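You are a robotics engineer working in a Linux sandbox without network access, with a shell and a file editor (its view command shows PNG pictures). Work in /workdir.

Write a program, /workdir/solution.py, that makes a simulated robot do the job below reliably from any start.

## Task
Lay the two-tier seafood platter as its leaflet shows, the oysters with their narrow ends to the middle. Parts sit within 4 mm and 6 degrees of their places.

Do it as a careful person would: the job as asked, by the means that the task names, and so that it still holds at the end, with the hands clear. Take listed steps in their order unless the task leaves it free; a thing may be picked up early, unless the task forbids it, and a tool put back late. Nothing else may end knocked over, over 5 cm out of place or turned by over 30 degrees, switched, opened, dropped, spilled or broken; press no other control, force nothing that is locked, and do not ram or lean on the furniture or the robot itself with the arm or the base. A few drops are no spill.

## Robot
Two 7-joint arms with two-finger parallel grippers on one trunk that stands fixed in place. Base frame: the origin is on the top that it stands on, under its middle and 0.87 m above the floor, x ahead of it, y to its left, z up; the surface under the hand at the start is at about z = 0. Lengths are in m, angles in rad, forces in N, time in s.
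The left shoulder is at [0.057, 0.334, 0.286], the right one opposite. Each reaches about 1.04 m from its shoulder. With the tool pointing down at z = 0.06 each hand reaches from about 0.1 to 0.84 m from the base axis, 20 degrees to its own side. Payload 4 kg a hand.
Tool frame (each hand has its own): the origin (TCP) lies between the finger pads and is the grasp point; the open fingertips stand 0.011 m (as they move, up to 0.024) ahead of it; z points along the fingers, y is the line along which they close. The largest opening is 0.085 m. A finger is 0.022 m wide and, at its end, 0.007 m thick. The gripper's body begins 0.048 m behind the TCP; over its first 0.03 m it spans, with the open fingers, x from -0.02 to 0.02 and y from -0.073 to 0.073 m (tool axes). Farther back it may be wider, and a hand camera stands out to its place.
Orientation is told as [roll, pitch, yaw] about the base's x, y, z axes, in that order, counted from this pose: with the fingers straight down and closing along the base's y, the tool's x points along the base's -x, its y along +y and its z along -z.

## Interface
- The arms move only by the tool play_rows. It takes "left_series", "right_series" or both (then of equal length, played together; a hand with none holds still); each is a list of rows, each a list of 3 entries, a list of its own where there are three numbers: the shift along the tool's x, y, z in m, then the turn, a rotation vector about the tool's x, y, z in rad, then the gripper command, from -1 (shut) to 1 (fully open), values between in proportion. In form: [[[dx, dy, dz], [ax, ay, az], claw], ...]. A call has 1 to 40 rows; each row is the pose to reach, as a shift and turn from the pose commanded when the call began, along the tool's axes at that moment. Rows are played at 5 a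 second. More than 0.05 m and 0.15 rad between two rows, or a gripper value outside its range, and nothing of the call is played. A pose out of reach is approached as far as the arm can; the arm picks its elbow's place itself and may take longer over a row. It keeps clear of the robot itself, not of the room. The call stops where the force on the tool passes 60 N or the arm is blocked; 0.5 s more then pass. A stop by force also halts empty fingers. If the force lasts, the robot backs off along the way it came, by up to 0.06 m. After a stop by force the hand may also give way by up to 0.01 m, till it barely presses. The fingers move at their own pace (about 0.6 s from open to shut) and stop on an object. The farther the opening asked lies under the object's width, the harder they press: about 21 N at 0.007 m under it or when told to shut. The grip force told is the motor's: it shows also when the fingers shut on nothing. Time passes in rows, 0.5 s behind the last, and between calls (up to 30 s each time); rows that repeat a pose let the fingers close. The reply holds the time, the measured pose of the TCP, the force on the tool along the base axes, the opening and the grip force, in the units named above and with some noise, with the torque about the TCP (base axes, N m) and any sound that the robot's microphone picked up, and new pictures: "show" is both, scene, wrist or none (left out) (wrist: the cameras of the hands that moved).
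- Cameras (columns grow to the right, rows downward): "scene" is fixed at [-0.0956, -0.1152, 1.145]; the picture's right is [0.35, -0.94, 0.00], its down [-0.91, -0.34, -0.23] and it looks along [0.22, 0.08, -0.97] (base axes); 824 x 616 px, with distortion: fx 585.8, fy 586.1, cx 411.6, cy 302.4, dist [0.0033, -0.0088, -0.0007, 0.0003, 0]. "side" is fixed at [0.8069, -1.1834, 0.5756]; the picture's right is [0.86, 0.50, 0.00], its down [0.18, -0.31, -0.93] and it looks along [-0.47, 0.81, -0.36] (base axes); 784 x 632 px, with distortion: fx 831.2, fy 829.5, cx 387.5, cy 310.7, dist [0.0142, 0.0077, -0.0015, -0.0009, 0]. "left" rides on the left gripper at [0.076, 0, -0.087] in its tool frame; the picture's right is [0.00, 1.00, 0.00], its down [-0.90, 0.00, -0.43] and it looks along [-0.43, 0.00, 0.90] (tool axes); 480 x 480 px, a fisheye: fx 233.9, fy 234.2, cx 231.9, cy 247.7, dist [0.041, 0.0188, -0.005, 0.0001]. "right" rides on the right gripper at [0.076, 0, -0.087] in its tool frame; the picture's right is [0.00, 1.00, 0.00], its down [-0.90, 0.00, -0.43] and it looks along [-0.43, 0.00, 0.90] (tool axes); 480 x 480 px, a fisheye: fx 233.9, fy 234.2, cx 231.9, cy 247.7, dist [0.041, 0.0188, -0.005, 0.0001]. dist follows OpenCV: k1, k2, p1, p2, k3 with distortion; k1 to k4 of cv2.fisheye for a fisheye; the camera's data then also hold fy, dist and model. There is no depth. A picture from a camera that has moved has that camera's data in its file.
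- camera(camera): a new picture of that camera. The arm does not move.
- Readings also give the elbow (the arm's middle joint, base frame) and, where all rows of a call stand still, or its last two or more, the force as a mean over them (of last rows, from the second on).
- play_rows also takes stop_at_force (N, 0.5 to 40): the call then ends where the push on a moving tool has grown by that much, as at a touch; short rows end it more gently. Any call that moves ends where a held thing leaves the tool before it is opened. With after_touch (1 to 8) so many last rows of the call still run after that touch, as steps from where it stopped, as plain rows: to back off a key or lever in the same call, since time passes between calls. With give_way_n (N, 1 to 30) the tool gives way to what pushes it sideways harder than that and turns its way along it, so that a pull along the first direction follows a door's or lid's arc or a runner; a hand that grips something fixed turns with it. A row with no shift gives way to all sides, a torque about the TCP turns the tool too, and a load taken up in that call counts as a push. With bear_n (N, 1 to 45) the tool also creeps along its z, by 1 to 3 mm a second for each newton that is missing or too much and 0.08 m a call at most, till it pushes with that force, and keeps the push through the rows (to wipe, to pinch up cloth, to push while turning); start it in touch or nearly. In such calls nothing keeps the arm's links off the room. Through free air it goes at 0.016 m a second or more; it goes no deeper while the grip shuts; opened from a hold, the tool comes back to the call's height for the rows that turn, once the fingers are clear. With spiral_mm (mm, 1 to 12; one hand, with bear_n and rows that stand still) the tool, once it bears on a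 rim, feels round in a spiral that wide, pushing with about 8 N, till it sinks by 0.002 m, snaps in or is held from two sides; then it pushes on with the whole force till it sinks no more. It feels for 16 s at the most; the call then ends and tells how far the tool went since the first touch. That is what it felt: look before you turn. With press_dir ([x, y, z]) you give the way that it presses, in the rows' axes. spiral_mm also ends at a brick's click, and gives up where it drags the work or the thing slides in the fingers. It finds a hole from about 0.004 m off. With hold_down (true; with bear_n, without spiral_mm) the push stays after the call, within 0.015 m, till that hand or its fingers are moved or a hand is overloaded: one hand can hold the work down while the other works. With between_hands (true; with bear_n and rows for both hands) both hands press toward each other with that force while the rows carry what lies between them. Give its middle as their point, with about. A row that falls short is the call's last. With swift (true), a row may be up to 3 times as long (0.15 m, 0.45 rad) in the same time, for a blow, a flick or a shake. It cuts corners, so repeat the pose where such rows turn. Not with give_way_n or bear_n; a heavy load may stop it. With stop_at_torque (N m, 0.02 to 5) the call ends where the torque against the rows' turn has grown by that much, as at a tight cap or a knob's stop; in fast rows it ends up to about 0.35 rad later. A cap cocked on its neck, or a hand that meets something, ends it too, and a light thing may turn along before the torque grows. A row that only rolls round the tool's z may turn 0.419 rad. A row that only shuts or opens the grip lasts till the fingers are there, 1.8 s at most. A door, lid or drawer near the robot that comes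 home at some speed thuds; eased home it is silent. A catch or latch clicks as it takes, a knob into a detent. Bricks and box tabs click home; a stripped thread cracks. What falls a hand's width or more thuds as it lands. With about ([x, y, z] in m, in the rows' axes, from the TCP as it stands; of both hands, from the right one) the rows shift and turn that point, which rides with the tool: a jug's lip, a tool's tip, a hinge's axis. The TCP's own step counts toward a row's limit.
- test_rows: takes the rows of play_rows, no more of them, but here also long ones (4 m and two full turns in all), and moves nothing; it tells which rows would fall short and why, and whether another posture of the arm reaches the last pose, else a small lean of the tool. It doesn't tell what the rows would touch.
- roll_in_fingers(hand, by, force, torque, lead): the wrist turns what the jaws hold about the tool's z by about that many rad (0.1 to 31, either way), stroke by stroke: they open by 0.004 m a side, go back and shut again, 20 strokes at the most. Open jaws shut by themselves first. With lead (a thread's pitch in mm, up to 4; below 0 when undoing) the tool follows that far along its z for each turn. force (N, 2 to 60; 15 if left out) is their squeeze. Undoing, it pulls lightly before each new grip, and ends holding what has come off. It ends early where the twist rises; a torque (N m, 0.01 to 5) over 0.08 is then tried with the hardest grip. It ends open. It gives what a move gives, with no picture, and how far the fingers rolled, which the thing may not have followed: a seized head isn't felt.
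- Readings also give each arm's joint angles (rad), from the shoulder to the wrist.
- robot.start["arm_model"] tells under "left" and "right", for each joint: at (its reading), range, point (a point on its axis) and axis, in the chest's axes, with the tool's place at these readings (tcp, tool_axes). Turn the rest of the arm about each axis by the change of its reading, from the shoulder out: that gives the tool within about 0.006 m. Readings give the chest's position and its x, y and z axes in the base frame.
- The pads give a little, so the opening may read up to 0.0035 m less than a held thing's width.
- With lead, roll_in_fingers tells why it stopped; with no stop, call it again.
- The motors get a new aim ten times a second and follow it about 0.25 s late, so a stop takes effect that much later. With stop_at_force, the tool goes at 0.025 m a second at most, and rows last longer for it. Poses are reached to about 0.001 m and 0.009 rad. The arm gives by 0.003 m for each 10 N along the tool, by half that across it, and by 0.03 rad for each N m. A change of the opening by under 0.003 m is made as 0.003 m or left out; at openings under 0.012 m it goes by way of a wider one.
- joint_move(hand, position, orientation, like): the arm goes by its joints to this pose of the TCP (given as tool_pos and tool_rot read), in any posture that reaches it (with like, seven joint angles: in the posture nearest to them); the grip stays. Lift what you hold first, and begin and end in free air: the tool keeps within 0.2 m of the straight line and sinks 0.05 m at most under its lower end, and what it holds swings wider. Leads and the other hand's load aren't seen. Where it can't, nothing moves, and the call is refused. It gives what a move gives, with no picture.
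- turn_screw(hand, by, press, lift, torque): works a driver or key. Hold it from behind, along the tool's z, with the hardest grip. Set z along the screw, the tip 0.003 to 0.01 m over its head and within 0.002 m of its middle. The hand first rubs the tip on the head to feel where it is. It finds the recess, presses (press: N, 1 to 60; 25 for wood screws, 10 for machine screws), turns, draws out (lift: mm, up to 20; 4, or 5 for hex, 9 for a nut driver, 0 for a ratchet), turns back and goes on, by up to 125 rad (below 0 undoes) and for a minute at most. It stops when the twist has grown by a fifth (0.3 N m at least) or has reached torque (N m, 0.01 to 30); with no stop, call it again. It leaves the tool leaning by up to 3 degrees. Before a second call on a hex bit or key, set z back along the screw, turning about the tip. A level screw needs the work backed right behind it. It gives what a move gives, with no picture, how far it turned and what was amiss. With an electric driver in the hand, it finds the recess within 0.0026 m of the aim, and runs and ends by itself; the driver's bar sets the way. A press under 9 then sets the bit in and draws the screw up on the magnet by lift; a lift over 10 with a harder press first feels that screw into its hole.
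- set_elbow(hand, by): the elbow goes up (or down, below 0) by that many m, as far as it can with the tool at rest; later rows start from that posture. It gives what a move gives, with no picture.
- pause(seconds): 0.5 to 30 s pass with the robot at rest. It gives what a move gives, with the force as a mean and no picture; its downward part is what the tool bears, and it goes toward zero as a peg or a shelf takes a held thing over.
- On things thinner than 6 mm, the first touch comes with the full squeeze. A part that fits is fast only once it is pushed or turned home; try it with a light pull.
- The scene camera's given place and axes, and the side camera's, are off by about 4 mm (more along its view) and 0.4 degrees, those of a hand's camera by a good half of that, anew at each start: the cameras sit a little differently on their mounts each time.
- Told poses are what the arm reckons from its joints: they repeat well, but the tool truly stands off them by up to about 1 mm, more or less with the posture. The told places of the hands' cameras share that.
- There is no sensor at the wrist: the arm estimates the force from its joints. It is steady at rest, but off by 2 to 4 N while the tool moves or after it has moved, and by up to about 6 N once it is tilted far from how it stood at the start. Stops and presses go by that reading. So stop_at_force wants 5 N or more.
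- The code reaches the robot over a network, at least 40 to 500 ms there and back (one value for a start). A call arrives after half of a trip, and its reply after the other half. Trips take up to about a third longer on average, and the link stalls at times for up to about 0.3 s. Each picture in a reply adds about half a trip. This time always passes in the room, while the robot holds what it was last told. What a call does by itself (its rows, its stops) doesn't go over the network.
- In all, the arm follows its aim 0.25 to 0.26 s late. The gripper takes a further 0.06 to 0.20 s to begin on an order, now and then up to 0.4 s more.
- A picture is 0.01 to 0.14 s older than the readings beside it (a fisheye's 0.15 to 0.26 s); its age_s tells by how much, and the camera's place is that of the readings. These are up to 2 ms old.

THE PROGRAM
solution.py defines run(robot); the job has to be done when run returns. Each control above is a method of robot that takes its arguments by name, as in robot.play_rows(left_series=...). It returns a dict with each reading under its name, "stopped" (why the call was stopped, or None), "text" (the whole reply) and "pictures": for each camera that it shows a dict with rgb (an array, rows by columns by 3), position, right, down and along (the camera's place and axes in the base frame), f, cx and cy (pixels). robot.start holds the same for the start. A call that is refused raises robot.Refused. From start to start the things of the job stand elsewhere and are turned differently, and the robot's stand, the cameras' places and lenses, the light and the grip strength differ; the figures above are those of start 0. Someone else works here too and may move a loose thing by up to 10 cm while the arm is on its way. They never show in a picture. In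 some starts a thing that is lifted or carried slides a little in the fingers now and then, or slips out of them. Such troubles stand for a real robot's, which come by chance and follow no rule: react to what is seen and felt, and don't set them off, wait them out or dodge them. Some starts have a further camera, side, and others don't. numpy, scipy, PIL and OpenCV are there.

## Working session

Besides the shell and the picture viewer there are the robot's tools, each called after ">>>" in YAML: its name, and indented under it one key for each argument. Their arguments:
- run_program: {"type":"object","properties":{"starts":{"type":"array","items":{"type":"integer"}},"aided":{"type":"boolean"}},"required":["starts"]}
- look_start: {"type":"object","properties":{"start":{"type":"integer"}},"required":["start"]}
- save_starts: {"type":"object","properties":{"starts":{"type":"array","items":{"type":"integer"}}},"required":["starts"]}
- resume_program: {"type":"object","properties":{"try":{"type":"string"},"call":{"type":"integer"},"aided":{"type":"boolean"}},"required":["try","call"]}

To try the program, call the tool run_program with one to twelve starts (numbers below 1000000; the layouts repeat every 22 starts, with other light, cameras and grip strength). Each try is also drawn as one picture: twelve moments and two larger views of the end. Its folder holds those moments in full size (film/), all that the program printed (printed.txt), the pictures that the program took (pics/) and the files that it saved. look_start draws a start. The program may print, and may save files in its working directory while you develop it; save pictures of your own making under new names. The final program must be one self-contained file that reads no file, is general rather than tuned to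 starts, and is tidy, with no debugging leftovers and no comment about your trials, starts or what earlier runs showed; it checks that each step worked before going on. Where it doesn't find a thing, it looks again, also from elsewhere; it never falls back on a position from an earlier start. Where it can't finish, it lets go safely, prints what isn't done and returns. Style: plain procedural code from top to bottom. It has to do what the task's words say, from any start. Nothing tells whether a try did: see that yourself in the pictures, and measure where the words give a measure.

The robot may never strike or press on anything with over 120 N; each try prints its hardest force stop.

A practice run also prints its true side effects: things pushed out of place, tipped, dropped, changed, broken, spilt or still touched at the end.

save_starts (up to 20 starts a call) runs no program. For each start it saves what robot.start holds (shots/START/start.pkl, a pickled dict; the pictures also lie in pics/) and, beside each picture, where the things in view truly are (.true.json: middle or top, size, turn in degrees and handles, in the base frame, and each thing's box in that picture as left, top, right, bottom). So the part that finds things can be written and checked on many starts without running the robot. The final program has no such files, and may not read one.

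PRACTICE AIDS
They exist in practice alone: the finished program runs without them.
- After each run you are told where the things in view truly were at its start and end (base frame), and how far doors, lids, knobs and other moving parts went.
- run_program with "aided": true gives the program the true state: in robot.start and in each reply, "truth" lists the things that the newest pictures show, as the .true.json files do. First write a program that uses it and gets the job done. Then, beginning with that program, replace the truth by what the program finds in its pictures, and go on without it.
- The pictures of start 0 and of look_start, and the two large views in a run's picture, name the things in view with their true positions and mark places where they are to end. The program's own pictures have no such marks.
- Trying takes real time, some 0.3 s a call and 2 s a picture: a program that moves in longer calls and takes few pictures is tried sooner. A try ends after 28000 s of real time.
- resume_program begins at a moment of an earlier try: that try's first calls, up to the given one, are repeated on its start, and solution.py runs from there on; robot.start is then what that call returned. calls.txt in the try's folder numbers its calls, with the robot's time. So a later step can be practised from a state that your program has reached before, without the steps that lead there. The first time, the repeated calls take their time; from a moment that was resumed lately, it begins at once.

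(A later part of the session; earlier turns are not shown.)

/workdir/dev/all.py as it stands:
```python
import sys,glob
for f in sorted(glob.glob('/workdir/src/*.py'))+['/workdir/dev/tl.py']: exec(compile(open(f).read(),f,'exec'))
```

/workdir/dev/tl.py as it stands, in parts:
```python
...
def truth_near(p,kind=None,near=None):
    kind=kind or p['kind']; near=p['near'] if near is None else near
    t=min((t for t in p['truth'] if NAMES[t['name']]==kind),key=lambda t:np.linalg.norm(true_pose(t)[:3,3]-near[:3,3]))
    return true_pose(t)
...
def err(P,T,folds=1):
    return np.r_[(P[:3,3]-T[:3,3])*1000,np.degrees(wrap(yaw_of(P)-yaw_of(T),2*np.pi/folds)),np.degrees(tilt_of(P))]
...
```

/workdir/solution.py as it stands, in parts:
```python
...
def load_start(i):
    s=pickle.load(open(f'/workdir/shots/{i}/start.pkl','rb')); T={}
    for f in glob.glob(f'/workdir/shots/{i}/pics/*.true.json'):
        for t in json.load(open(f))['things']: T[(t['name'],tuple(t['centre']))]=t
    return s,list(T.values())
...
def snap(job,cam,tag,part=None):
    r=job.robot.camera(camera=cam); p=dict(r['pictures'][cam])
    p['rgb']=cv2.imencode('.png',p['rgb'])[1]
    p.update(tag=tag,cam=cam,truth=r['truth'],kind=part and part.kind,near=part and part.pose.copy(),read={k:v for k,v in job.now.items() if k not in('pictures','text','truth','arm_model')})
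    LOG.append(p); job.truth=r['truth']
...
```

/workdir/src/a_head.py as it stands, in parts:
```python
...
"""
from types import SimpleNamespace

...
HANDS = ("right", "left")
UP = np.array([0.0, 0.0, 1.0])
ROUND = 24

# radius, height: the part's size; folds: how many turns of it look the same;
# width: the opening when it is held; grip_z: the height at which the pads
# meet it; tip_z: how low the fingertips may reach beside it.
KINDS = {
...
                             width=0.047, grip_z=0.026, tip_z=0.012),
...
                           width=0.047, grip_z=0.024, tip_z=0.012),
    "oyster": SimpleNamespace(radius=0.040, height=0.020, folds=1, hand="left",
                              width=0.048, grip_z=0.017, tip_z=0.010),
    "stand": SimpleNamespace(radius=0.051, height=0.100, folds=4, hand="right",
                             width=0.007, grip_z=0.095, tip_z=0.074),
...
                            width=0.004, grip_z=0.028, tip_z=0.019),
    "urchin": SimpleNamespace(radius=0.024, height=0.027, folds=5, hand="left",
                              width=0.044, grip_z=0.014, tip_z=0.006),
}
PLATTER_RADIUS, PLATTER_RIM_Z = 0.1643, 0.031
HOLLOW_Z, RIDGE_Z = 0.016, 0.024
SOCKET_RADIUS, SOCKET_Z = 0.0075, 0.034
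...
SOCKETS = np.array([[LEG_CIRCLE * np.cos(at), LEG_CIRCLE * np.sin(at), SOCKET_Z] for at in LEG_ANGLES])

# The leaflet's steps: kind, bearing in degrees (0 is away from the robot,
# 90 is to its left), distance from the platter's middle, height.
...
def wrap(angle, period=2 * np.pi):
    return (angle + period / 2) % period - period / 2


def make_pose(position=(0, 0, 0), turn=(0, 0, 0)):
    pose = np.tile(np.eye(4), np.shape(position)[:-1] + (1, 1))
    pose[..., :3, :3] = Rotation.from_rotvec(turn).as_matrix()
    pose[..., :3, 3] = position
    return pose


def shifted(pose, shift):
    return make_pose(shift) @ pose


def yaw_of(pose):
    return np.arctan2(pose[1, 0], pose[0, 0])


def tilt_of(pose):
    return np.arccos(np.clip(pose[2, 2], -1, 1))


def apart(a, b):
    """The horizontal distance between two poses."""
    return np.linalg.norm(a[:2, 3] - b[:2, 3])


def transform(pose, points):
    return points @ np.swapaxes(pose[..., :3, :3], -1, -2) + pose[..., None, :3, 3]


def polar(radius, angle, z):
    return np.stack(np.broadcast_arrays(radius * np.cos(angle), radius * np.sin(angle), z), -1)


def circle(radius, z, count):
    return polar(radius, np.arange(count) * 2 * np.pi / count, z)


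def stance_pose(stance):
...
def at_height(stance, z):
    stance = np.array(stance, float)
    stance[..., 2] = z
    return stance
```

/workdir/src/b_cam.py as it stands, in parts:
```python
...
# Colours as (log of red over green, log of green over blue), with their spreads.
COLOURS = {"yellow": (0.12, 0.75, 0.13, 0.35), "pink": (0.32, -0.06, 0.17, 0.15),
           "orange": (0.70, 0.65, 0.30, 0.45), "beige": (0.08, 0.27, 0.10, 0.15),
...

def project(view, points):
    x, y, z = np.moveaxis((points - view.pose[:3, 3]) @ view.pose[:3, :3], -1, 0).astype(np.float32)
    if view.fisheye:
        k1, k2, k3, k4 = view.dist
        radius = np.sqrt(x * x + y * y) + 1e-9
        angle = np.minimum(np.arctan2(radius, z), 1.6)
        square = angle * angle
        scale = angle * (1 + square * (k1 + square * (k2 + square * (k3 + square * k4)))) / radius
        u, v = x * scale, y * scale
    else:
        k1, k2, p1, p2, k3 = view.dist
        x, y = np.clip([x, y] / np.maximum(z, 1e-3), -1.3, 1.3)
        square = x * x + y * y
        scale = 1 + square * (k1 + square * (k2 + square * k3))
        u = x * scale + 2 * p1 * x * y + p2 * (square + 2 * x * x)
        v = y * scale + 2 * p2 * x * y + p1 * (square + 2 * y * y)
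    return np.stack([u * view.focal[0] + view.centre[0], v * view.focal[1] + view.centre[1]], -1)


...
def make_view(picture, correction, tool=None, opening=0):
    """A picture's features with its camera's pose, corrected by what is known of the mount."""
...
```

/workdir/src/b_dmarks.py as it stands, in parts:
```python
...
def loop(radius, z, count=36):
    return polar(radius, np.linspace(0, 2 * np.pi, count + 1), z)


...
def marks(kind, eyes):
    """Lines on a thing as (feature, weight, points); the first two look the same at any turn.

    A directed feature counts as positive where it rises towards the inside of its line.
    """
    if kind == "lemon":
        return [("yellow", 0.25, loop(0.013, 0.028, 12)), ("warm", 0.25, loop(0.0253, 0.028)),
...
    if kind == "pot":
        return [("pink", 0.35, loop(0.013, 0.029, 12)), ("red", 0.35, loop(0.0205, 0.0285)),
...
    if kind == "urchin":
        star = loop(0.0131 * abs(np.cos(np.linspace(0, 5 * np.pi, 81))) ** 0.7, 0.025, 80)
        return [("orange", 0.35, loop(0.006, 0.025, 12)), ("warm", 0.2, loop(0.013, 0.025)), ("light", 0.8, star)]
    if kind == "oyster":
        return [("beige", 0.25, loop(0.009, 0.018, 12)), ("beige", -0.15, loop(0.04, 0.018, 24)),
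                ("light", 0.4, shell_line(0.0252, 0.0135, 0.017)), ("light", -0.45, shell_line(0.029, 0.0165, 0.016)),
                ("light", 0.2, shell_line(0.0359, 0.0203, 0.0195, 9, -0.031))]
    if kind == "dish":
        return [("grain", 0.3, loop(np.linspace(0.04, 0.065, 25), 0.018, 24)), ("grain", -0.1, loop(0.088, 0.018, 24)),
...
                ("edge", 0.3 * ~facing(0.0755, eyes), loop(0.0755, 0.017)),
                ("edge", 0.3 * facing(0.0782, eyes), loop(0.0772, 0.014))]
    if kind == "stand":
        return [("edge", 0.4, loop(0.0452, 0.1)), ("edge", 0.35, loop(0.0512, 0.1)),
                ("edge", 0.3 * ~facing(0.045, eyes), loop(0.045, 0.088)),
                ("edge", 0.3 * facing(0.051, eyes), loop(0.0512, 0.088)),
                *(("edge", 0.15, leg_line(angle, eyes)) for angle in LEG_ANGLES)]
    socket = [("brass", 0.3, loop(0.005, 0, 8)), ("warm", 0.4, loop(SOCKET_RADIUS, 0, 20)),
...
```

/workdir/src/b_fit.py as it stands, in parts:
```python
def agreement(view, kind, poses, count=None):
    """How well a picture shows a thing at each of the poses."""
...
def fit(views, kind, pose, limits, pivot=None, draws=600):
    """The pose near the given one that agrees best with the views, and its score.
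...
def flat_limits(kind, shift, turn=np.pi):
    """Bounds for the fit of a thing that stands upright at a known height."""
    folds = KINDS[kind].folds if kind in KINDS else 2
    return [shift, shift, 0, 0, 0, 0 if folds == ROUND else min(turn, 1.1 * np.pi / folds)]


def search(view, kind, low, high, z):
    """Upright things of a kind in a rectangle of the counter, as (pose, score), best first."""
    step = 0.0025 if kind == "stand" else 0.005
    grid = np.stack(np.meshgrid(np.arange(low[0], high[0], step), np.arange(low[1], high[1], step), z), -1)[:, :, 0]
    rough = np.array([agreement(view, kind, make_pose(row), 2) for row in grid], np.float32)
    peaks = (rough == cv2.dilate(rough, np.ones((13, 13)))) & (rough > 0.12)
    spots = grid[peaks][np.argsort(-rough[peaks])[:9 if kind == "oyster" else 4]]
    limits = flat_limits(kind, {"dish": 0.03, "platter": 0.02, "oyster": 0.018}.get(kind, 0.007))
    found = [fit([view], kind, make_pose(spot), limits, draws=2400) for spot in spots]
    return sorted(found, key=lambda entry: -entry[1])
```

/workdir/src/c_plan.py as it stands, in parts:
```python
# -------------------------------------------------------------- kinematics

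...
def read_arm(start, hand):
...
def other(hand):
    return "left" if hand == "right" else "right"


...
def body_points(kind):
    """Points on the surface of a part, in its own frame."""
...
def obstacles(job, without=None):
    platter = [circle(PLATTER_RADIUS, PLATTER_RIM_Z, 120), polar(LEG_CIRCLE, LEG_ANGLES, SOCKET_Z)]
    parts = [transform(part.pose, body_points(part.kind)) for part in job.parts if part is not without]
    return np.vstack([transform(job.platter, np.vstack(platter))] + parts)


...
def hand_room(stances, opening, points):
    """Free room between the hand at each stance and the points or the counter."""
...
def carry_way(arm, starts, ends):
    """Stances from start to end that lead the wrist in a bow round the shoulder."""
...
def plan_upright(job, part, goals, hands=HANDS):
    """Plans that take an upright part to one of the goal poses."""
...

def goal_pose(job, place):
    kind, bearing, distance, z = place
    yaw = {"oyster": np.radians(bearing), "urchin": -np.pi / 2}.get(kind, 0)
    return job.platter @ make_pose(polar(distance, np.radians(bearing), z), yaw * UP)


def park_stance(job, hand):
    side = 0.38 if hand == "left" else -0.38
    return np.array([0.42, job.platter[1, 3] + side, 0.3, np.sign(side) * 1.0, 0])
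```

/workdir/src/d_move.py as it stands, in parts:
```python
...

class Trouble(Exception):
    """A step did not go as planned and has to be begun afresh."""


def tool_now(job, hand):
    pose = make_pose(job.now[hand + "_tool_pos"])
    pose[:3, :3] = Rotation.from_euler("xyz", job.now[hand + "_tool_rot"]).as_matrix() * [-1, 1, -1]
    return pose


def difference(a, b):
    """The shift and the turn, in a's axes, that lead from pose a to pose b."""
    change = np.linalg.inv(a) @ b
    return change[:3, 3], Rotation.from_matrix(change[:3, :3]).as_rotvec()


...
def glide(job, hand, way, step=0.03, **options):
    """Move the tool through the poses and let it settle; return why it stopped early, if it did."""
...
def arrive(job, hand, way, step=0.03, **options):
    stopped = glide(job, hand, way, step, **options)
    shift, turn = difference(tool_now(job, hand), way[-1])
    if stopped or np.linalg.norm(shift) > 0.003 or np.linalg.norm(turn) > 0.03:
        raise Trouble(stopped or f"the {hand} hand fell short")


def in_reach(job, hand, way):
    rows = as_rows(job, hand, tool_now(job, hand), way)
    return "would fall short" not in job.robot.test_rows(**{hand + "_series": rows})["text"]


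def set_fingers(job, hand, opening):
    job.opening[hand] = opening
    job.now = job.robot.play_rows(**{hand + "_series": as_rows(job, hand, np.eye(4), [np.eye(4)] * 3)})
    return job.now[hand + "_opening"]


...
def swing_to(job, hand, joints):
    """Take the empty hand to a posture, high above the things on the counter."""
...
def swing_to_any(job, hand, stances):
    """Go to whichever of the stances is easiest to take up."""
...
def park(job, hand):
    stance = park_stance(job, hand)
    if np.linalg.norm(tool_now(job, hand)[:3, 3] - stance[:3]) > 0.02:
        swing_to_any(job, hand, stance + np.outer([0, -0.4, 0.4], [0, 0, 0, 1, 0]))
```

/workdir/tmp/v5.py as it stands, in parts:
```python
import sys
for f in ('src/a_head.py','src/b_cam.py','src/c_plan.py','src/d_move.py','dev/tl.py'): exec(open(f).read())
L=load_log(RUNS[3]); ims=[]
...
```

```bash
cd /workdir && python3 - <<'E'
import re
def sub(f,a,b,n=1):
    s=open(f).read(); assert a in s,(f,a); open(f,'w').write(s.replace(a,b) if n==0 else s.replace(a,b,n))
f='src/a_head.py'
s=open(f).read()
a=s.index('# radius, height'); b=s.index('PLATTER_RADIUS,')
s=s[:a]+'''# radius, height: the part's size; folds: how many turns of it look the same;
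# width: the opening when it is held; squeeze: the opening asked for then;
# grip_z: the height at which the pads meet it; tip_z: how low the fingertips
# may reach beside it; start_z, laid_z: how high it stands before and after.
KINDS = {
    "lemon": SimpleNamespace(radius=0.025, height=0.028, folds=ROUND, hand="right", width=0.047,
                             squeeze=0.0425, grip_z=0.026, tip_z=0.012, start_z=0, laid_z=0.016),
    "pot": SimpleNamespace(radius=0.024, height=0.031, folds=ROUND, hand="right", width=0.047,
                           squeeze=0.042, grip_z=0.024, tip_z=0.012, start_z=0, laid_z=0.016),
    "oyster": SimpleNamespace(radius=0.040, height=0.020, folds=1, hand="left", width=0.048,
                              squeeze=0.043, grip_z=0.017, tip_z=0.010, start_z=0.004, laid_z=0.016),
    "stand": SimpleNamespace(radius=0.051, height=0.100, folds=4, hand="right", width=0.007,
                             squeeze=0, grip_z=0.095, tip_z=0.074, start_z=0, laid_z=0.016),
    "dish": SimpleNamespace(radius=0.078, height=0.034, folds=ROUND, hand="right", width=0.004,
                            squeeze=0, grip_z=0.028, tip_z=0.019, start_z=0, laid_z=0.106),
    "urchin": SimpleNamespace(radius=0.024, height=0.027, folds=5, hand="left", width=0.045,
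                              squeeze=0.041, grip_z=0.014, tip_z=0.006, start_z=0.004, laid_z=0.124),
}
'''+s[b:]
a=s.index("# The leaflet's steps"); b=s.index('# -------')
s=s[:a]+'''# The leaflet's steps, each a list of places: kind, bearing in degrees (0 is
# away from the robot, 90 is to its left) and distance from the platter's middle.
LEAFLET = [
    [("lemon", 54, 0.112), ("lemon", 234, 0.112), ("pot", 90, 0.112), ("pot", 270, 0.112)],
    [("oyster", bearing, 0.112) for bearing in (18, 126, 162, 198, 306, 342)],
    [("stand", 0, 0.0)],
    [("dish", 0, 0.0)],
    [("urchin", bearing, 0.042) for bearing in (60, 180, 300)],
]


@dataclass(eq=False)
class Part:
    """A part as last seen; place is its entry in the leaflet once it lies there."""
    kind: str
    pose: np.ndarray
    place: tuple = None


class Trouble(Exception):
    """A step did not go as planned and has to be begun afresh."""


'''+s[b:]
s=s.replace('from types import','from dataclasses import dataclass\nfrom types import').replace('HOLLOW_Z, RIDGE_Z = 0.016, 0.024','HOLLOW_Z, RIDGE_Z = 0.016, 0.024')
open(f,'w').write(s)

f='src/b_cam.py'
s=open(f).read(); a=s.index('COLOURS ='); b=s.index('\n\ndef project')
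s=s[:a]+'''COLOURS = {"yellow": (0.11, 0.72, 0.15, 0.38), "pink": (0.30, 0.0, 0.16, 0.15),
           "orange": (0.58, 0.52, 0.22, 0.30), "beige": (0.07, 0.20, 0.09, 0.12),
           "brass": (0.25, 0.90, 0.25, 0.55)}
'''+s[b:]
open(f,'w').write(s)

f='src/b_dmarks.py'
sub(f,'''[("yellow", 0.25, loop(0.013, 0.028, 12)), ("warm", 0.25, loop(0.0253, 0.028)),
                ("warm", 0.4, loop(0.0191, 0.028)), ("warm", -0.35, loop(0.0229, 0.028))]''','''[("yellow", 0.4, loop(0.013, 0.028, 12)), ("warm", 0.35, loop(0.0253, 0.028)),
                ("warm", 0.35, loop(0.0191, 0.028)), ("warm", -0.25, loop(0.0229, 0.028))]''')
sub(f,'("light", -0.6, loop(0.0214, 0.031))]','("light", -0.6, loop(0.0214, 0.031)), ("orange", -0.4, loop(0.006, 0.029, 12))]')
sub(f,'''[("grain", 0.3, loop(np.linspace(0.04, 0.065, 25), 0.018, 24)), ("grain", -0.1, loop(0.088, 0.018, 24)),
                ("edge", 0.5, loop(0.0755, 0.034, 72)), ("edge", 0.4, loop(0.0782, 0.034, 72)),''','''[("grain", 0.2, loop(np.linspace(0.04, 0.065, 13), 0.018, 12)),
                ("edge", 0.55, loop(0.0757, 0.034, 60)), ("edge", 0.45, loop(0.0783, 0.034, 60)),''')

f='src/b_fit.py'
s=open(f).read(); s=s[:s.index('def search')]+'''def candidates(view, kind, grid):
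    """The spots of a grid where a thing of this kind is most likely to stand."""
    rough = np.array([agreement(view, kind, make_pose(row), 2) for row in grid], np.float32)
    peaks = (rough == cv2.dilate(rough, np.ones((13, 13)))) & (rough > (0.1 if kind == "oyster" else 0.2))
    return make_pose(grid[peaks])[np.argsort(-rough[peaks])[:10 if kind == "oyster" else 4]]


'''
open(f,'w').write(s)

f='src/c_plan.py'
s=open(f).read(); a=s.index('def goal_pose'); b=s.index('def park_stance')
s=s[:a]+'''def goal_pose(job, place):
    kind, bearing, distance = place
    yaw = {"oyster": np.radians(bearing), "urchin": -np.pi / 2}.get(kind, 0)
    return job.platter @ make_pose(polar(distance, np.radians(bearing), KINDS[kind].laid_z), yaw * UP)


def turn_between(kind, old, new):
    folds = KINDS[kind].folds
    return 0 if folds == ROUND else wrap(yaw_of(new) - yaw_of(old), 2 * np.pi / folds)


def carried_along(stance, kind, old, new, height):
    """The stance that has the same hold on a part at a new pose as this one has at the old.

    As the jaws stay level, this is exact only for the part's axis at the given height.
    """
    lean = np.cross(old[:3, 2], new[:3, 2]) @ stance_pose(stance)[:3, 1]
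    moved = stance + [0, 0, 0, turn_between(kind, old, new), np.arcsin(lean)]
    carried = stance_pose(moved) @ np.linalg.inv(stance_pose(stance)) @ old
    moved[:3] += (new - carried)[:3] @ [0, 0, height, 1]
    return moved


def carry_poses(job, part, plan):
    """Tool poses from above the pick to above the place, just clear of what stands below."""
    way = carry_way(job.arms[plan.hand], plan.pick[None], plan.place[None])[:, 0]
    points = obstacles(job, part)
    span = 0.07 + 2 * KINDS[part.kind].radius + 0.08 * np.abs(way[:, 4:])
    near = np.linalg.norm(points[:, :2] - way[:, None, :2], axis=2) < span
    floor = np.where(near, points[:, 2], 0.02).max(1) + 0.015
    lowest = transform(part.pose, np.vstack([body_points(part.kind), 0 * UP]))[:, 2].min()
    return stance_pose(at_height(way, floor + plan.pick[2] - lowest))


def view_stances(target, distance, yaws, pitches):
    """Stances from which a hand's camera sees the target above the fingers."""
    stances = np.array([[*target, yaw, pitch] for yaw in yaws for pitch in pitches])
    sight = np.array([0.076, 0, -0.087]) + distance * np.array([-0.34, 0, 0.94])
    stances[:, :3] -= stance_pose(stances)[:, :3, :3] @ sight
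    return stances


'''+s[b:]
open(f,'w').write(s)

f='src/d_move.py'
sub(f,'''class Trouble(Exception):
    """A step did not go as planned and has to be begun afresh."""


''','')
sub(f,'''as_matrix() * [-1, 1, -1]
    return pose
''','''as_matrix() * [-1, 1, -1]
    return job.offset[hand] @ pose
''')
sub(f,'''    stopped = glide(job, hand, way, step, **options)
    shift, turn = difference(tool_now(job, hand), way[-1])
    if stopped or np.linalg.norm(shift) > 0.003 or np.linalg.norm(turn) > 0.03:
        raise Trouble(stopped or f"the {hand} hand fell short")
''','''    for poses in (way, way[-1:]):
        stopped = glide(job, hand, poses, step, **options)
        shift, turn = map(np.linalg.norm, difference(tool_now(job, hand), way[-1]))
        if stopped or shift > 0.02:
            break
        if shift < 0.002 and turn < 0.025:
            return
    raise Trouble(stopped or f"the {hand} hand fell short")
''')
E
cat > src/e_look.py <<'E'
# ----------------------------------------------------------------- looking

SURE, FAIR = 0.58, 0.42


def view_of(job, camera, picture):
    if camera not in HANDS:
        return make_view(picture, np.eye(4))
    told_tool = np.linalg.inv(job.offset[camera]) @ tool_now(job, camera)
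    view = make_view(picture, job.mount[camera], told_tool, job.now[camera + "_opening"])
    view.pose = job.offset[camera] @ view.pose
    return view


def look(job, camera):
    return view_of(job, camera, job.robot.camera(camera=camera)["pictures"][camera])


def look_from(job, hand, stances):
    stance = swing_to_any(job, hand, stances)
    job.opening[hand] = 0.085
    arrive(job, hand, [stance_pose(stance)])
    return look(job, hand)


def spot_grid(low, high, step):
    return np.stack(np.meshgrid(np.arange(low[0], high[0], step), np.arange(low[1], high[1], step), 0), -1)[:, :, 0]


def find_platter(job, views):
    grid = spot_grid((0.15, -0.45), (0.65, 0.45), 0.005)
    found = [fit([view], "platter", spot, flat_limits("platter", 0.02), draws=4000)
             for view in views for spot in candidates(view, "platter", grid)]
    pose, score = max(found, key=lambda entry: entry[1], default=(None, 0))
    if score < 0.68:
        raise Trouble("the platter is not in sight")
    job.platter = make_pose(pose[:3, 3], wrap(yaw_of(pose), np.pi) * UP)


def sight_sockets(job, hand):
    """The pixels of the platter's sockets, from two sides and from two heights."""
    middle = job.platter[:3, 3] + SOCKET_Z * UP
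    bearing = np.angle((middle - job.arms[hand].shoulder) @ [1, 1j, 0])
    sightings = []
    for yaw in (bearing - np.pi / 2, bearing + np.pi / 2):
        far = swing_to_any(job, hand, view_stances(middle, 0.28, yaw + np.array([0, 0.2, -0.2]), [0.25]))
        for stance in (far, view_stances(middle, 0.16, [far[3]], [far[4]])[0]):
            arrive(job, hand, [stance_pose(stance)])
            view = look(job, hand)
            find_platter(job, [view])
            for socket in SOCKETS:
                pose, score = fit([view], "socket", job.platter @ make_pose(socket), [0.003, 0.003, 0, 0, 0, 0])
                if score > 0.5:
                    sightings.append((view, socket, project(view, pose[:3, 3])))
    return sightings


def calibrate(job, hand):
    """Find how a hand's camera sits on its mount, and where that arm reckons the platter to be."""
    sightings = sight_sockets(job, hand)
    spreads = np.repeat([0.05, 0.001, 0.2, 0.0015, 0.003], [2, 1, 1, 3, 3])

    def unpack(shares):
        shift, yaw, mount_shift, mount_turn = np.split(shares * spreads, [3, 4, 7])
        return job.platter @ make_pose(shift, yaw * UP), make_pose(mount_shift, mount_turn)

    def misses(shares):
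        platter, mount = unpack(shares)
        errors = []
        for view, socket, pixel in sightings:
            view.pose = view.told @ mount
            errors.extend(project(view, transform(platter, socket)[0]) - pixel)
        return np.r_[errors, 0.4 * shares]

    shares = np.zeros(len(spreads))
    for _ in range(4):
        slopes = np.array([misses(shares + step) - misses(shares) for step in 0.05 * np.eye(len(shares))]) / 0.05
        shares -= np.linalg.lstsq(slopes.T, misses(shares), rcond=None)[0]
    if len(sightings) < 12 or misses(shares).std() > 0.9:
        raise Trouble("the views of the sockets do not agree")
    return unpack(shares)


def measure_platter(job, views):
    """Find the platter and bring both arms and their cameras into agreement on it."""
    find_platter(job, views)
    reckoned = {}
    for hand in ("left", "right"):
        park(job, other(hand))
        reckoned[hand], job.mount[hand] = calibrate(job, hand)
    mean = sum(reckoned.values()) / 2
    job.platter = make_pose(mean[:3, 3] * [1, 1, 0], yaw_of(mean) * UP)
    if apart(*reckoned.values()) > 0.008:
        raise Trouble("the platter has been moved")
    job.offset = {hand: job.platter @ np.linalg.inv(pose) for hand, pose in reckoned.items()}


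def track_platter(job, view):
    """Follow the small shifts of the platter that come with the arm's posture."""
    pose, score = fit([view], "platter", job.platter, flat_limits("platter", 0.005, 0.015))
    if score > 0.55:
        job.platter = pose


def on_floor(job, kind, spots):
    """The spots at the height at which an upright part would stand there."""
    distance = np.linalg.norm(spots[..., :2] - job.platter[:2, 3], axis=-1)
    size = KINDS[kind]
    return at_height(spots, np.select([distance < 0.06, distance < 0.16], [size.laid_z, HOLLOW_Z], size.start_z))


def locate(job, view, kind, pose, shift, turn):
    """A resting part's pose and score: upright on its floor, unless the view clearly says otherwise."""
    upright = make_pose(on_floor(job, kind, pose[:3, 3]), yaw_of(pose) * UP)
    upright, score = fit([view], kind, upright, flat_limits(kind, shift, turn), draws=2400)
    if score < 0.3:
        return upright, score
    top = upright[:3, 3] + KINDS[kind].height * UP
    sight = make_pose(top, Rotation.align_vectors([view.pose[:3, 3] - top], [UP])[0].as_rotvec())
    leaning, gain = fit([view], kind, upright, [0.005, 0.005, 0.025, 0.5, 0.5, 0.2], sight, draws=2400)
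    return (leaning, gain - 0.12) if gain - 0.12 > score else (upright, score)


def missing(job, kind):
    return sum(place[0] == kind for step in LEAFLET for place in step) - sum(part.kind == kind for part in job.parts)


def sightings_in(job, view, around):
    """What looks like a loose part in a view, as (score, kind, pose), best first."""
    middle = job.platter[:3, 3]
    low, high = np.array([-0.05, middle[1] - 0.56, 0]), np.array([0.7, middle[1] + 0.58, 0])
    if around is not None:
        low, high = np.maximum(low, around[:3, 3] - 0.16), np.minimum(high, around[:3, 3] + 0.16)
    found = []
    for kind in KINDS:
        if missing(job, kind) or any(part.kind == kind and not part.place for part in job.parts):
            grid = on_floor(job, kind, spot_grid(low, high, 0.003 if kind in ("stand", "dish") else 0.005))
            for spot in candidates(view, kind, grid):
                if apart(spot, view.pose) < 1.5 * (view.pose[2, 3] - spot[2, 3]):
                    pose, score = locate(job, view, kind, spot, 0.018 if kind == "oyster" else 0.007, np.pi)
                    found.append((score, kind, pose))
    return sorted(found, key=lambda entry: -entry[0])


def top_of(kind, pose):
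    return pose[:3] @ [0, 0, KINDS[kind].height, 1]


def notice(job, view, around=None):
    """Bring the loose parts up to date with a view, and return those that it shows."""
    seen = []
    for score, kind, pose in sightings_in(job, view, around):
        taken = [top_of(part.kind, part.pose) for part in job.parts if part.place or part in seen]
        if any(np.linalg.norm(top - top_of(kind, pose)) < 0.03 for top in taken):
            continue
        unseen = [part for part in job.parts if part.kind == kind and not part.place and part not in seen]
        part = min(unseen, key=lambda known: apart(known.pose, pose), default=None)
        expected = part is not None and apart(part.pose, pose) < 0.025
        if score < (FAIR if expected else SURE):
            continue
        if not expected and missing(job, kind):
            part = Part(kind, pose)
            job.parts.append(part)
        if part is not None:
            part.pose = pose
            seen.append(part)
    return seen


def survey(job, near=None):
    """Look over the counter, from more and more places, until every part is found."""
    x, y = job.platter[:2, 3]
    posts = [("right", 0.17, -0.15), ("right", 0.2, -0.47), ("right", 0.47, y - 0.33), ("right", x, y),
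             ("left", 0.17, 0.12), ("left", 0.42, y + 0.33), ("left", 0.2, y + 0.4), ("left", x, y)]
    if near is None:
        for hand in HANDS:
            park(job, hand)
        for camera in ("scene", *HANDS):
            notice(job, look(job, camera))
    else:
        posts.sort(key=lambda post: np.hypot(*(post[1:] - near[:2, 3])))
        posts.insert(0, (posts[0][0], *near[:2, 3]))
    for hand, x, y in posts:
        if not any(missing(job, kind) for kind in KINDS):
            return
        try:
            park(job, other(hand))
            stances = view_stances([x, y, 0.03], 0.31, np.arange(-3, 3, 0.4), [0.15, 0.3, 0.5])
            notice(job, look_from(job, hand, stances))
        except Trouble as trouble:
            print(f"No view from there: {trouble}")


def misplacement(job, part, place):
    """How far a part is from its place, as a share of what the task allows."""
    goal = goal_pose(job, place)
    turn = 0 if part.kind == "stand" else turn_between(part.kind, part.pose, goal)
    return max(apart(part.pose, goal) / 0.004, abs(part.pose[2, 3] - goal[2, 3]) / 0.008,
               abs(turn) / np.radians(6), tilt_of(part.pose) / np.radians(9))


E
cat > src/f_main.py <<'E'
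# ---------------------------------------------------------------- handling

def holding(job, hand, kind):
    opening, size = job.now[hand + "_opening"], KINDS[kind]
    return size.squeeze + 0.0015 < opening < size.width + 0.008 and job.now[hand + "_gripper_force"] > 3


def approach(job, part, goals):
    """Choose how to carry a part to one of the goals, and bring that hand above it."""
    usual = KINDS[part.kind].hand
    park(job, other(usual))
    plans = plan_upright(job, part, goals, [usual])
    if not plans or plans[0].cost > 3:
        park(job, usual)
        plans = plan_upright(job, part, goals)
    for _ in range(5):
        if not plans:
            break
        plan = min(plans, key=lambda plan: plan.cost + sum(alike(plan, failed) for failed in job.failed))
        plans = [rest for rest in plans if not alike(rest, plan)]
        job.failed.append(plan)
        swing_to(job, plan.hand, plan.joints)
        if in_reach(job, plan.hand, [stance_pose(plan.pick), *carry_poses(job, part, plan), stance_pose(plan.place)]):
            return plan
    return None


def alike(a, b):
    return a.hand == b.hand and np.abs((np.r_[a.pick, a.place] - np.r_[b.pick, b.place]) * ([9, 9, 9, 1, 2] * 2)).max() < 0.3


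def take_hold(job, part, plan):
    """Come down on a part, looking twice on the way, and close the fingers on it."""
    hand, kind, size, planned = plan.hand, part.kind, KINDS[part.kind], part.pose
    set_fingers(job, hand, size.width + 0.016)
    for last in (False, True):
        seen = part in notice(job, look(job, hand), planned)
        if last and not seen:
            job.parts.remove(part)
            raise Trouble(f"the {kind} is no longer there")
        pick = carried_along(plan.pick, kind, planned, part.pose, size.grip_z)
        room = hand_room(pick[None], job.opening[hand], obstacles(job, part))[0]
        if apart(part.pose, planned) > 0.015 or abs(pick[3] - plan.pick[3]) > 0.15 or room <= 0:
            job.failed.pop()
            raise Trouble(f"things round the {kind} have moved")
        if last:
            arrive(job, hand, [shifted(stance_pose(pick), 0.035 * UP), stance_pose(pick)], 0.005, stop_at_force=10)
        else:
            arrive(job, hand, [shifted(stance_pose(pick), 0.045 * UP)])
    plan.pick = pick
    set_fingers(job, hand, size.squeeze)
    part.pose, score = fit([look(job, hand)], kind, part.pose, flat_limits(kind, 0.005, 0.08))
    if not holding(job, hand, kind) or score < 0.33:
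        raise Trouble(f"the grip on the {kind} is not good")


def pose_in_hand(job, view, hand, kind, held):
    """A held part's pose in the tool's frame; it counts as unchanged unless the view says otherwise."""
    tool = tool_now(job, hand)
    pads = tool @ make_pose([0, 0, 0.01])
    play = [0.002, 0.002, 0.002, 0.04, 0.04, 0.07] if kind in ("stand", "dish") else [0.001, 0.001, 0, 0, 0, 0.02]
    pose, score = fit([view], kind, tool @ held, play, pads, draws=1500)
    slid, gain = fit([view], kind, tool @ held, [0.012, 0.003, 0.012, 0.08, 0.6, 0.2], pads, draws=8000)
    return np.linalg.inv(tool) @ (slid if gain > score + 0.06 else pose)


def lower(job, hand, stance):
    """Lower a held part until it touches; return how far above the stance that was."""
    glide(job, hand, [shifted(stance_pose(stance), -0.012 * UP)], 0.003, stop_at_force=6)
    return tool_now(job, hand)[2, 3] - stance[2]


def carry(job, part, plan, goal):
    """Take the held part over to the goal and set it down there."""
    hand, kind = plan.hand, part.kind
    held = np.linalg.inv(tool_now(job, hand)) @ part.pose
    on_platter = np.linalg.inv(job.platter) @ goal
    hover = (0.03 if kind == "stand" else 0.02) * UP
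    way = carry_poses(job, part, plan)
    try:
        arrive(job, hand, way[:1], 0.015)
        if kind in ("stand", "dish"):
            held = pose_in_hand(job, look(job, hand), hand, kind, held)
        arrive(job, hand, [*way[1:], shifted(stance_pose(plan.place), hover)])
        for aside in [0 * UP, *circle(0.003, 0, 6)]:
            view = look(job, hand)
            track_platter(job, view)
            held = pose_in_hand(job, view, hand, kind, held)
            goal = shifted(job.platter @ on_platter, aside)
            place = carried_along(plan.place, kind, stance_pose(plan.place) @ held, goal, 0)
            arrive(job, hand, [shifted(stance_pose(place), hover)])
            if lower(job, hand, place) < 0.005 or kind not in ("stand", "dish"):
                return
            arrive(job, hand, [shifted(stance_pose(place), hover)])
        raise Trouble(f"the {kind} does not go down into its seat")
    except Trouble:
        if holding(job, hand, kind):
            nearest = np.argmin([apart(pose, tool_now(job, hand)) for pose in way])
            glide(job, hand, way[nearest::-1])
            lower(job, hand, plan.pick)
        raise
    finally:
        part.pose = tool_now(job, hand) @ held


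def let_go(job, hand, kind):
    set_fingers(job, hand, max(KINDS[kind].width, job.now[hand + "_opening"] - 0.004) + 0.01)
    glide(job, hand, [shifted(tool_now(job, hand), 0.045 * UP)], 0.012)


def move_part(job, part, plan, goal):
    """Pick a part up, put it down at the goal and see where it has come to rest."""
    try:
        take_hold(job, part, plan)
        carry(job, part, plan, goal)
    finally:
        if job.opening[plan.hand] == KINDS[part.kind].squeeze:
            let_go(job, plan.hand, part.kind)
            view = look(job, plan.hand)
            track_platter(job, view)
            part.pose, score = locate(job, view, part.kind, part.pose, 0.008, 0.02 if part.kind == "stand" else 0.2)
            if score < FAIR:
                job.parts.remove(part)


def lay_one(job, places):
    """Lay one part in one of the free places of a step."""
    loose = [part for part in job.parts if not part.place and part.kind in [place[0] for place in places]]
    if not loose:
        survey(job)
        return
    loose.sort(key=lambda part: (apart(part.pose, job.platter) > PLATTER_RADIUS,
                                 apart(part.pose, make_pose(job.arms[KINDS[part.kind].hand].shoulder))))
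    for part in loose:
        fitting = [place for place in places if place[0] == part.kind]
        fitting = [place for place in fitting if apart(goal_pose(job, place), part.pose) < 0.02] or fitting
        plan = approach(job, part, [goal_pose(job, place) for place in fitting])
        if plan:
            break
    else:
        raise Trouble("no part of this step can be reached")
    place = fitting[plan.goal]
    try:
        move_part(job, part, plan, goal_pose(job, place))
    finally:
        if part not in job.parts:
            survey(job, part.pose)
    job.tries[place] = job.tries.get(place, 0) + 1
    if part not in job.parts or misplacement(job, part, place) > min(0.4 + 0.15 * job.tries[place], 0.95):
        raise Trouble(f"the {part.kind} is not in its place yet")
    part.place = place
    job.failed.clear()


def free_places(job, step):
    return [place for place in step if place not in [part.place for part in job.parts]]


def lay_platter(job):
    views = [view_of(job, camera, picture) for camera, picture in job.now["pictures"].items()]
    measure_platter(job, views)
    survey(job)
    for step in LEAFLET:
        for _ in range(2 * len(step) + 8):
            try:
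                lay_one(job, free_places(job, step))
            except Trouble as trouble:
                print(f"Trying again: {trouble}")
            if not free_places(job, step):
                break
        else:
            raise Trouble("too many attempts at one step")


def run(robot):
    job = SimpleNamespace(robot=robot, now=robot.start, parts=[], platter=None, failed=[], tries={},
                          arms={hand: read_arm(robot.start, hand) for hand in HANDS},
                          opening=dict.fromkeys(HANDS, 0.085), offset=dict.fromkeys(HANDS, np.eye(4)),
                          mount=dict.fromkeys(HANDS, np.eye(4)))
    try:
        lay_platter(job)
    except Trouble as trouble:
        print(f"Stopping: {trouble}")
    for hand in HANDS:
        park(job, hand)
    left = [place[0] for step in LEAFLET for place in free_places(job, step)]
    print("Not laid: " + ", ".join(left) if left else "The platter is laid.")
E
cat > dev/trace.py <<'E'


# ---- development tracing
import pickle, sys, builtins, traceback, time
_LOG=[]; _OUT=open('out.txt','w'); _J=[None]
np.set_printoptions(precision=3,suppress=True,linewidth=200)
def _p(*a): builtins.print('%6.1f'%(_J[0].now['t'] if _J[0] else 0),*a,file=_OUT,flush=True)
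def print(*a): _p('PRINT',*a); builtins.print(*[str(x)[:90] for x in a])
def _s(P): return f"({P[0,3]*1000:.1f},{P[1,3]*1000:.1f},{P[2,3]*1000:.1f} y{np.degrees(yaw_of(P)):.1f} t{np.degrees(tilt_of(P)):.1f})"
def _wrap(name,show):
    f=globals()[name]
    def g(*a,**k):
        if hasattr(a[0],'robot'): _J[0]=a[0]
        r=f(*a,**k); t=show(r,*a)
        if t: _p(name,t)
        return r
    globals()[name]=g
def _pic(r,job,cam,p):
    p=dict(p); p['rgb']=cv2.imencode('.png',p['rgb'])[1]
    tag=[f.name for f in traceback.extract_stack() if f.name not in('g','_pic','look','look_from','<listcomp>','<lambda>')][-1]
    p.update(cam=cam,tag=tag,pose=r.pose,platter=job.platter,parts=[(q.kind,q.pose,q.place) for q in job.parts],read={k:v for k,v in job.now.items() if k not in('pictures','text','truth','arm_model')},truth=job.now.get('truth'))
    _LOG.append(p); return f'#{len(_LOG)-1} {cam} {tag}'
_wrap('view_of',_pic)
_wrap('calibrate',lambda r,job,h:f'{h} {_s(r[0])} mount {r[1][:3,3]*1000}')
_wrap('sightings_in',lambda r,*a:' '.join(f'{e[1]}:{e[0]:.2f}{_s(e[2])}' for e in r if e[0]>0.4))
_wrap('approach',lambda r,job,part,*a:f'{part.kind} {_s(part.pose)} '+(f'{r.hand} pick {r.pick} place {r.place} cost {r.cost:.1f}' if r else 'NONE'))
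_wrap('in_reach',lambda r,*a:None if r else 'OUT OF REACH')
_wrap('holding',lambda r,job,h,k:f"{r} {job.now[h+'_opening']} {job.now[h+'_gripper_force']}")
_wrap('pose_in_hand',lambda r,job,v,h,k,held:f"shift {(r[:3,3]-held[:3,3])*1000} turn {np.degrees(Rotation.from_matrix(r[:3,:3]@held[:3,:3].T).as_rotvec())} score {agreement(v,k,(tool_now(job,h)@r)[None])}")
_wrap('lower',lambda r,job,h,*a:f"{r*1000:.1f} {job.now[h+'_wrist_force']}")
_wrap('track_platter',lambda r,job,v:f"{_s(job.platter)} {agreement(v,'platter',job.platter[None])}")
_wrap('misplacement',lambda r,job,part,place:f"{r:.2f} {place} {_s(part.pose)}")
_wrap('glide',lambda r,*a:r and 'grown' not in r and r)
_run=run
def run(robot):
    t0=time.process_time()
    try: _run(robot)
    except Exception: _p(traceback.format_exc()); raise
    finally: _p('cpu',time.process_time()-t0); pickle.dump(_LOG,open('log.pkl','wb'))
E
cat > mk.sh <<'E'
cd /workdir; cat src/a_head.py src/b_cam.py src/b_dmarks.py src/b_fit.py src/c_plan.py src/d_move.py src/e_look.py src/f_main.py "$@" > solution.py; python3 -m py_compile solution.py && wc -l solution.py
E
sh mk.sh dev/trace.py
cat > tmp/t1.py <<'E'
exec(open('dev/all.py').read())
np.set_printoptions(precision=1)
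for i in range(int(sys.argv[1]),22,2):
    s,T=load_start(i)
    job=SimpleNamespace(now=s,parts=[],offset=dict.fromkeys(HANDS,np.eye(4)),mount=dict.fromkeys(HANDS,np.eye(4)))
    V={c:view_of(job,c,p) for c,p in s['pictures'].items()}
    t0=time.time(); find_platter(job,list(V.values())); t1=time.time()
    e=err(job.platter,truth_near({'truth':T},'platter',np.eye(4)))
    sc={c:round(float(fit([v],'platter',job.platter,flat_limits('platter',.02,.1),draws=2000)[1]),2) for c,v in V.items()}
    notice(job,V['scene']); t2=time.time()
    E=[(p.kind,np.abs(err(p.pose,truth_near({'truth':T},p.kind,p.pose),KINDS[p.kind].folds))) for p in job.parts]
    print(i,e[:4],sc,'missing',[k for k in KINDS if missing(job,k)],'bad',[x for x in E if x[1][:2].max()>20 or x[1][2:].max()>9],'%.1f %.1f'%(t1-t0,t2-t1),flush=True)
E
export OMP_NUM_THREADS=1 OPENBLAS_NUM_THREADS=1; python3 tmp/t1.py 0 & python3 tmp/t1.py 1; wait
```

```text
1210 solution.py
0 [ 4.2 -1.6  0.   0.1] {'scene': 0.99, 'right': 1.01, 'left': 1.09, 'side': 0.82} missing ['lemon'] bad [] 2.0 3.8
1 [-0.9 -0.2  0.  -0.3] {'scene': 0.97, 'right': 0.96, 'left': 1.02, 'side': 0.81} missing [] bad [] 2.2 4.4
2 [-3.   0.6  0.  -0.5] {'scene': 1.1, 'right': 0.98, 'left': 0.88, 'side': 0.56} missing ['lemon'] bad [] 1.8 3.9
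3 [-2.5 -4.2  0.   0.3] {'scene': 0.93, 'right': 0.78, 'left': 0.94, 'side': 0.88} missing ['stand', 'urchin'] bad [] 1.7 4.4
4 [ 2.5 -2.4  0.  -0.3] {'scene': 0.97, 'right': 1.03, 'left': 1.03, 'side': 0.92} missing ['lemon', 'pot', 'urchin'] bad [] 2.2 3.9
5 [-2.3  4.8  0.   0.3] {'scene': 1.05, 'right': 0.97, 'left': 0.72, 'side': 0.5} missing ['lemon'] bad [] 1.3 4.4
6 [-2.9  4.2  0.   0.5] {'scene': 1.01, 'right': 0.98, 'left': 1.07, 'side': 0.77} missing ['pot'] bad [] 1.8 4.3
7 [-6.   6.2  0.   0.1] {'scene': 1.01, 'right': 0.87, 'left': 0.67, 'side': 0.81} missing [] bad [] 1.8 4.6
8 [-2.8 -0.7  0.  -0.4] {'scene': 1.06, 'right': 0.97, 'left': 1.06, 'side': 0.55} missing [] bad [] 1.5 3.9
9 [ 4.3 -0.3  0.   0.3] {'scene': 1.14, 'right': 0.84, 'left': 1.08, 'side': 0.89} missing ['stand'] bad [] 2.1 4.0
10 [-1.6 -1.8  0.   0.1] {'scene': 1.0, 'right': 0.95, 'left': 1.02, 'side': 0.88} missing ['pot', 'dish'] bad [] 1.3 3.8
11 [-2.5 -0.4  0.   0.4] {'scene': 0.97, 'right': 1.01, 'left': 0.98, 'side': 0.85} missing ['lemon', 'dish', 'urchin'] bad [] 1.5 3.8
12 [ 0.7  0.3  0.  -0. ] {'scene': 0.29, 'right': 0.95, 'left': 1.01, 'side': 0.77} missing ['dish'] bad [] 1.2 3.7
13 [-7.5  2.2  0.   0.1] {'scene': 1.06, 'right': 0.97, 'left': 0.97, 'side': 0.69} missing [] bad [] 1.8 3.9
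14 [ 1.2 -1.1  0.  -0.2] {'scene': 0.79, 'right': 0.98, 'left': 0.64, 'side': 0.43} missing [] bad [] 1.3 3.6
15 [ 3.7 11.4  0.   0.1] {'scene': 1.08, 'right': 0.92, 'left': 0.79, 'side': 0.88} missing [] bad [] 1.2 3.8
16 [-2.  -2.6  0.  -0.2] {'scene': 0.94, 'right': 1.02, 'left': 0.75, 'side': 0.84} missing ['oyster'] bad [] 1.8 3.6
17 [-1.4 -5.2  0.   0.4] {'scene': 1.04, 'right': 0.99, 'left': 1.03, 'side': 0.82} missing [] bad [] 1.4 4.0
18 [-4.4  0.9  0.  -0.5] {'scene': 1.04, 'right': 0.96, 'left': 1.05, 'side': 0.75} missing [] bad [] 1.7 3.9
19 [-1.6 -0.2  0.  -0.1] {'scene': 1.08, 'right': 0.92, 'left': 1.04, 'side': 0.84} missing [] bad [] 1.3 3.9
20 [ 0.3 -7.6  0.  -0.3] {'scene': 1.03, 'right': 0.94, 'left': 0.82, 'side': 0.59} missing ['oyster'] bad [] 1.5 3.7
21 [-2.9 -3.1  0.   0.2] {'scene': 1.08, 'right': 0.94, 'left': 1.05, 'side': 0.85} missing ['lemon'] bad [] 1.7 4.1
```

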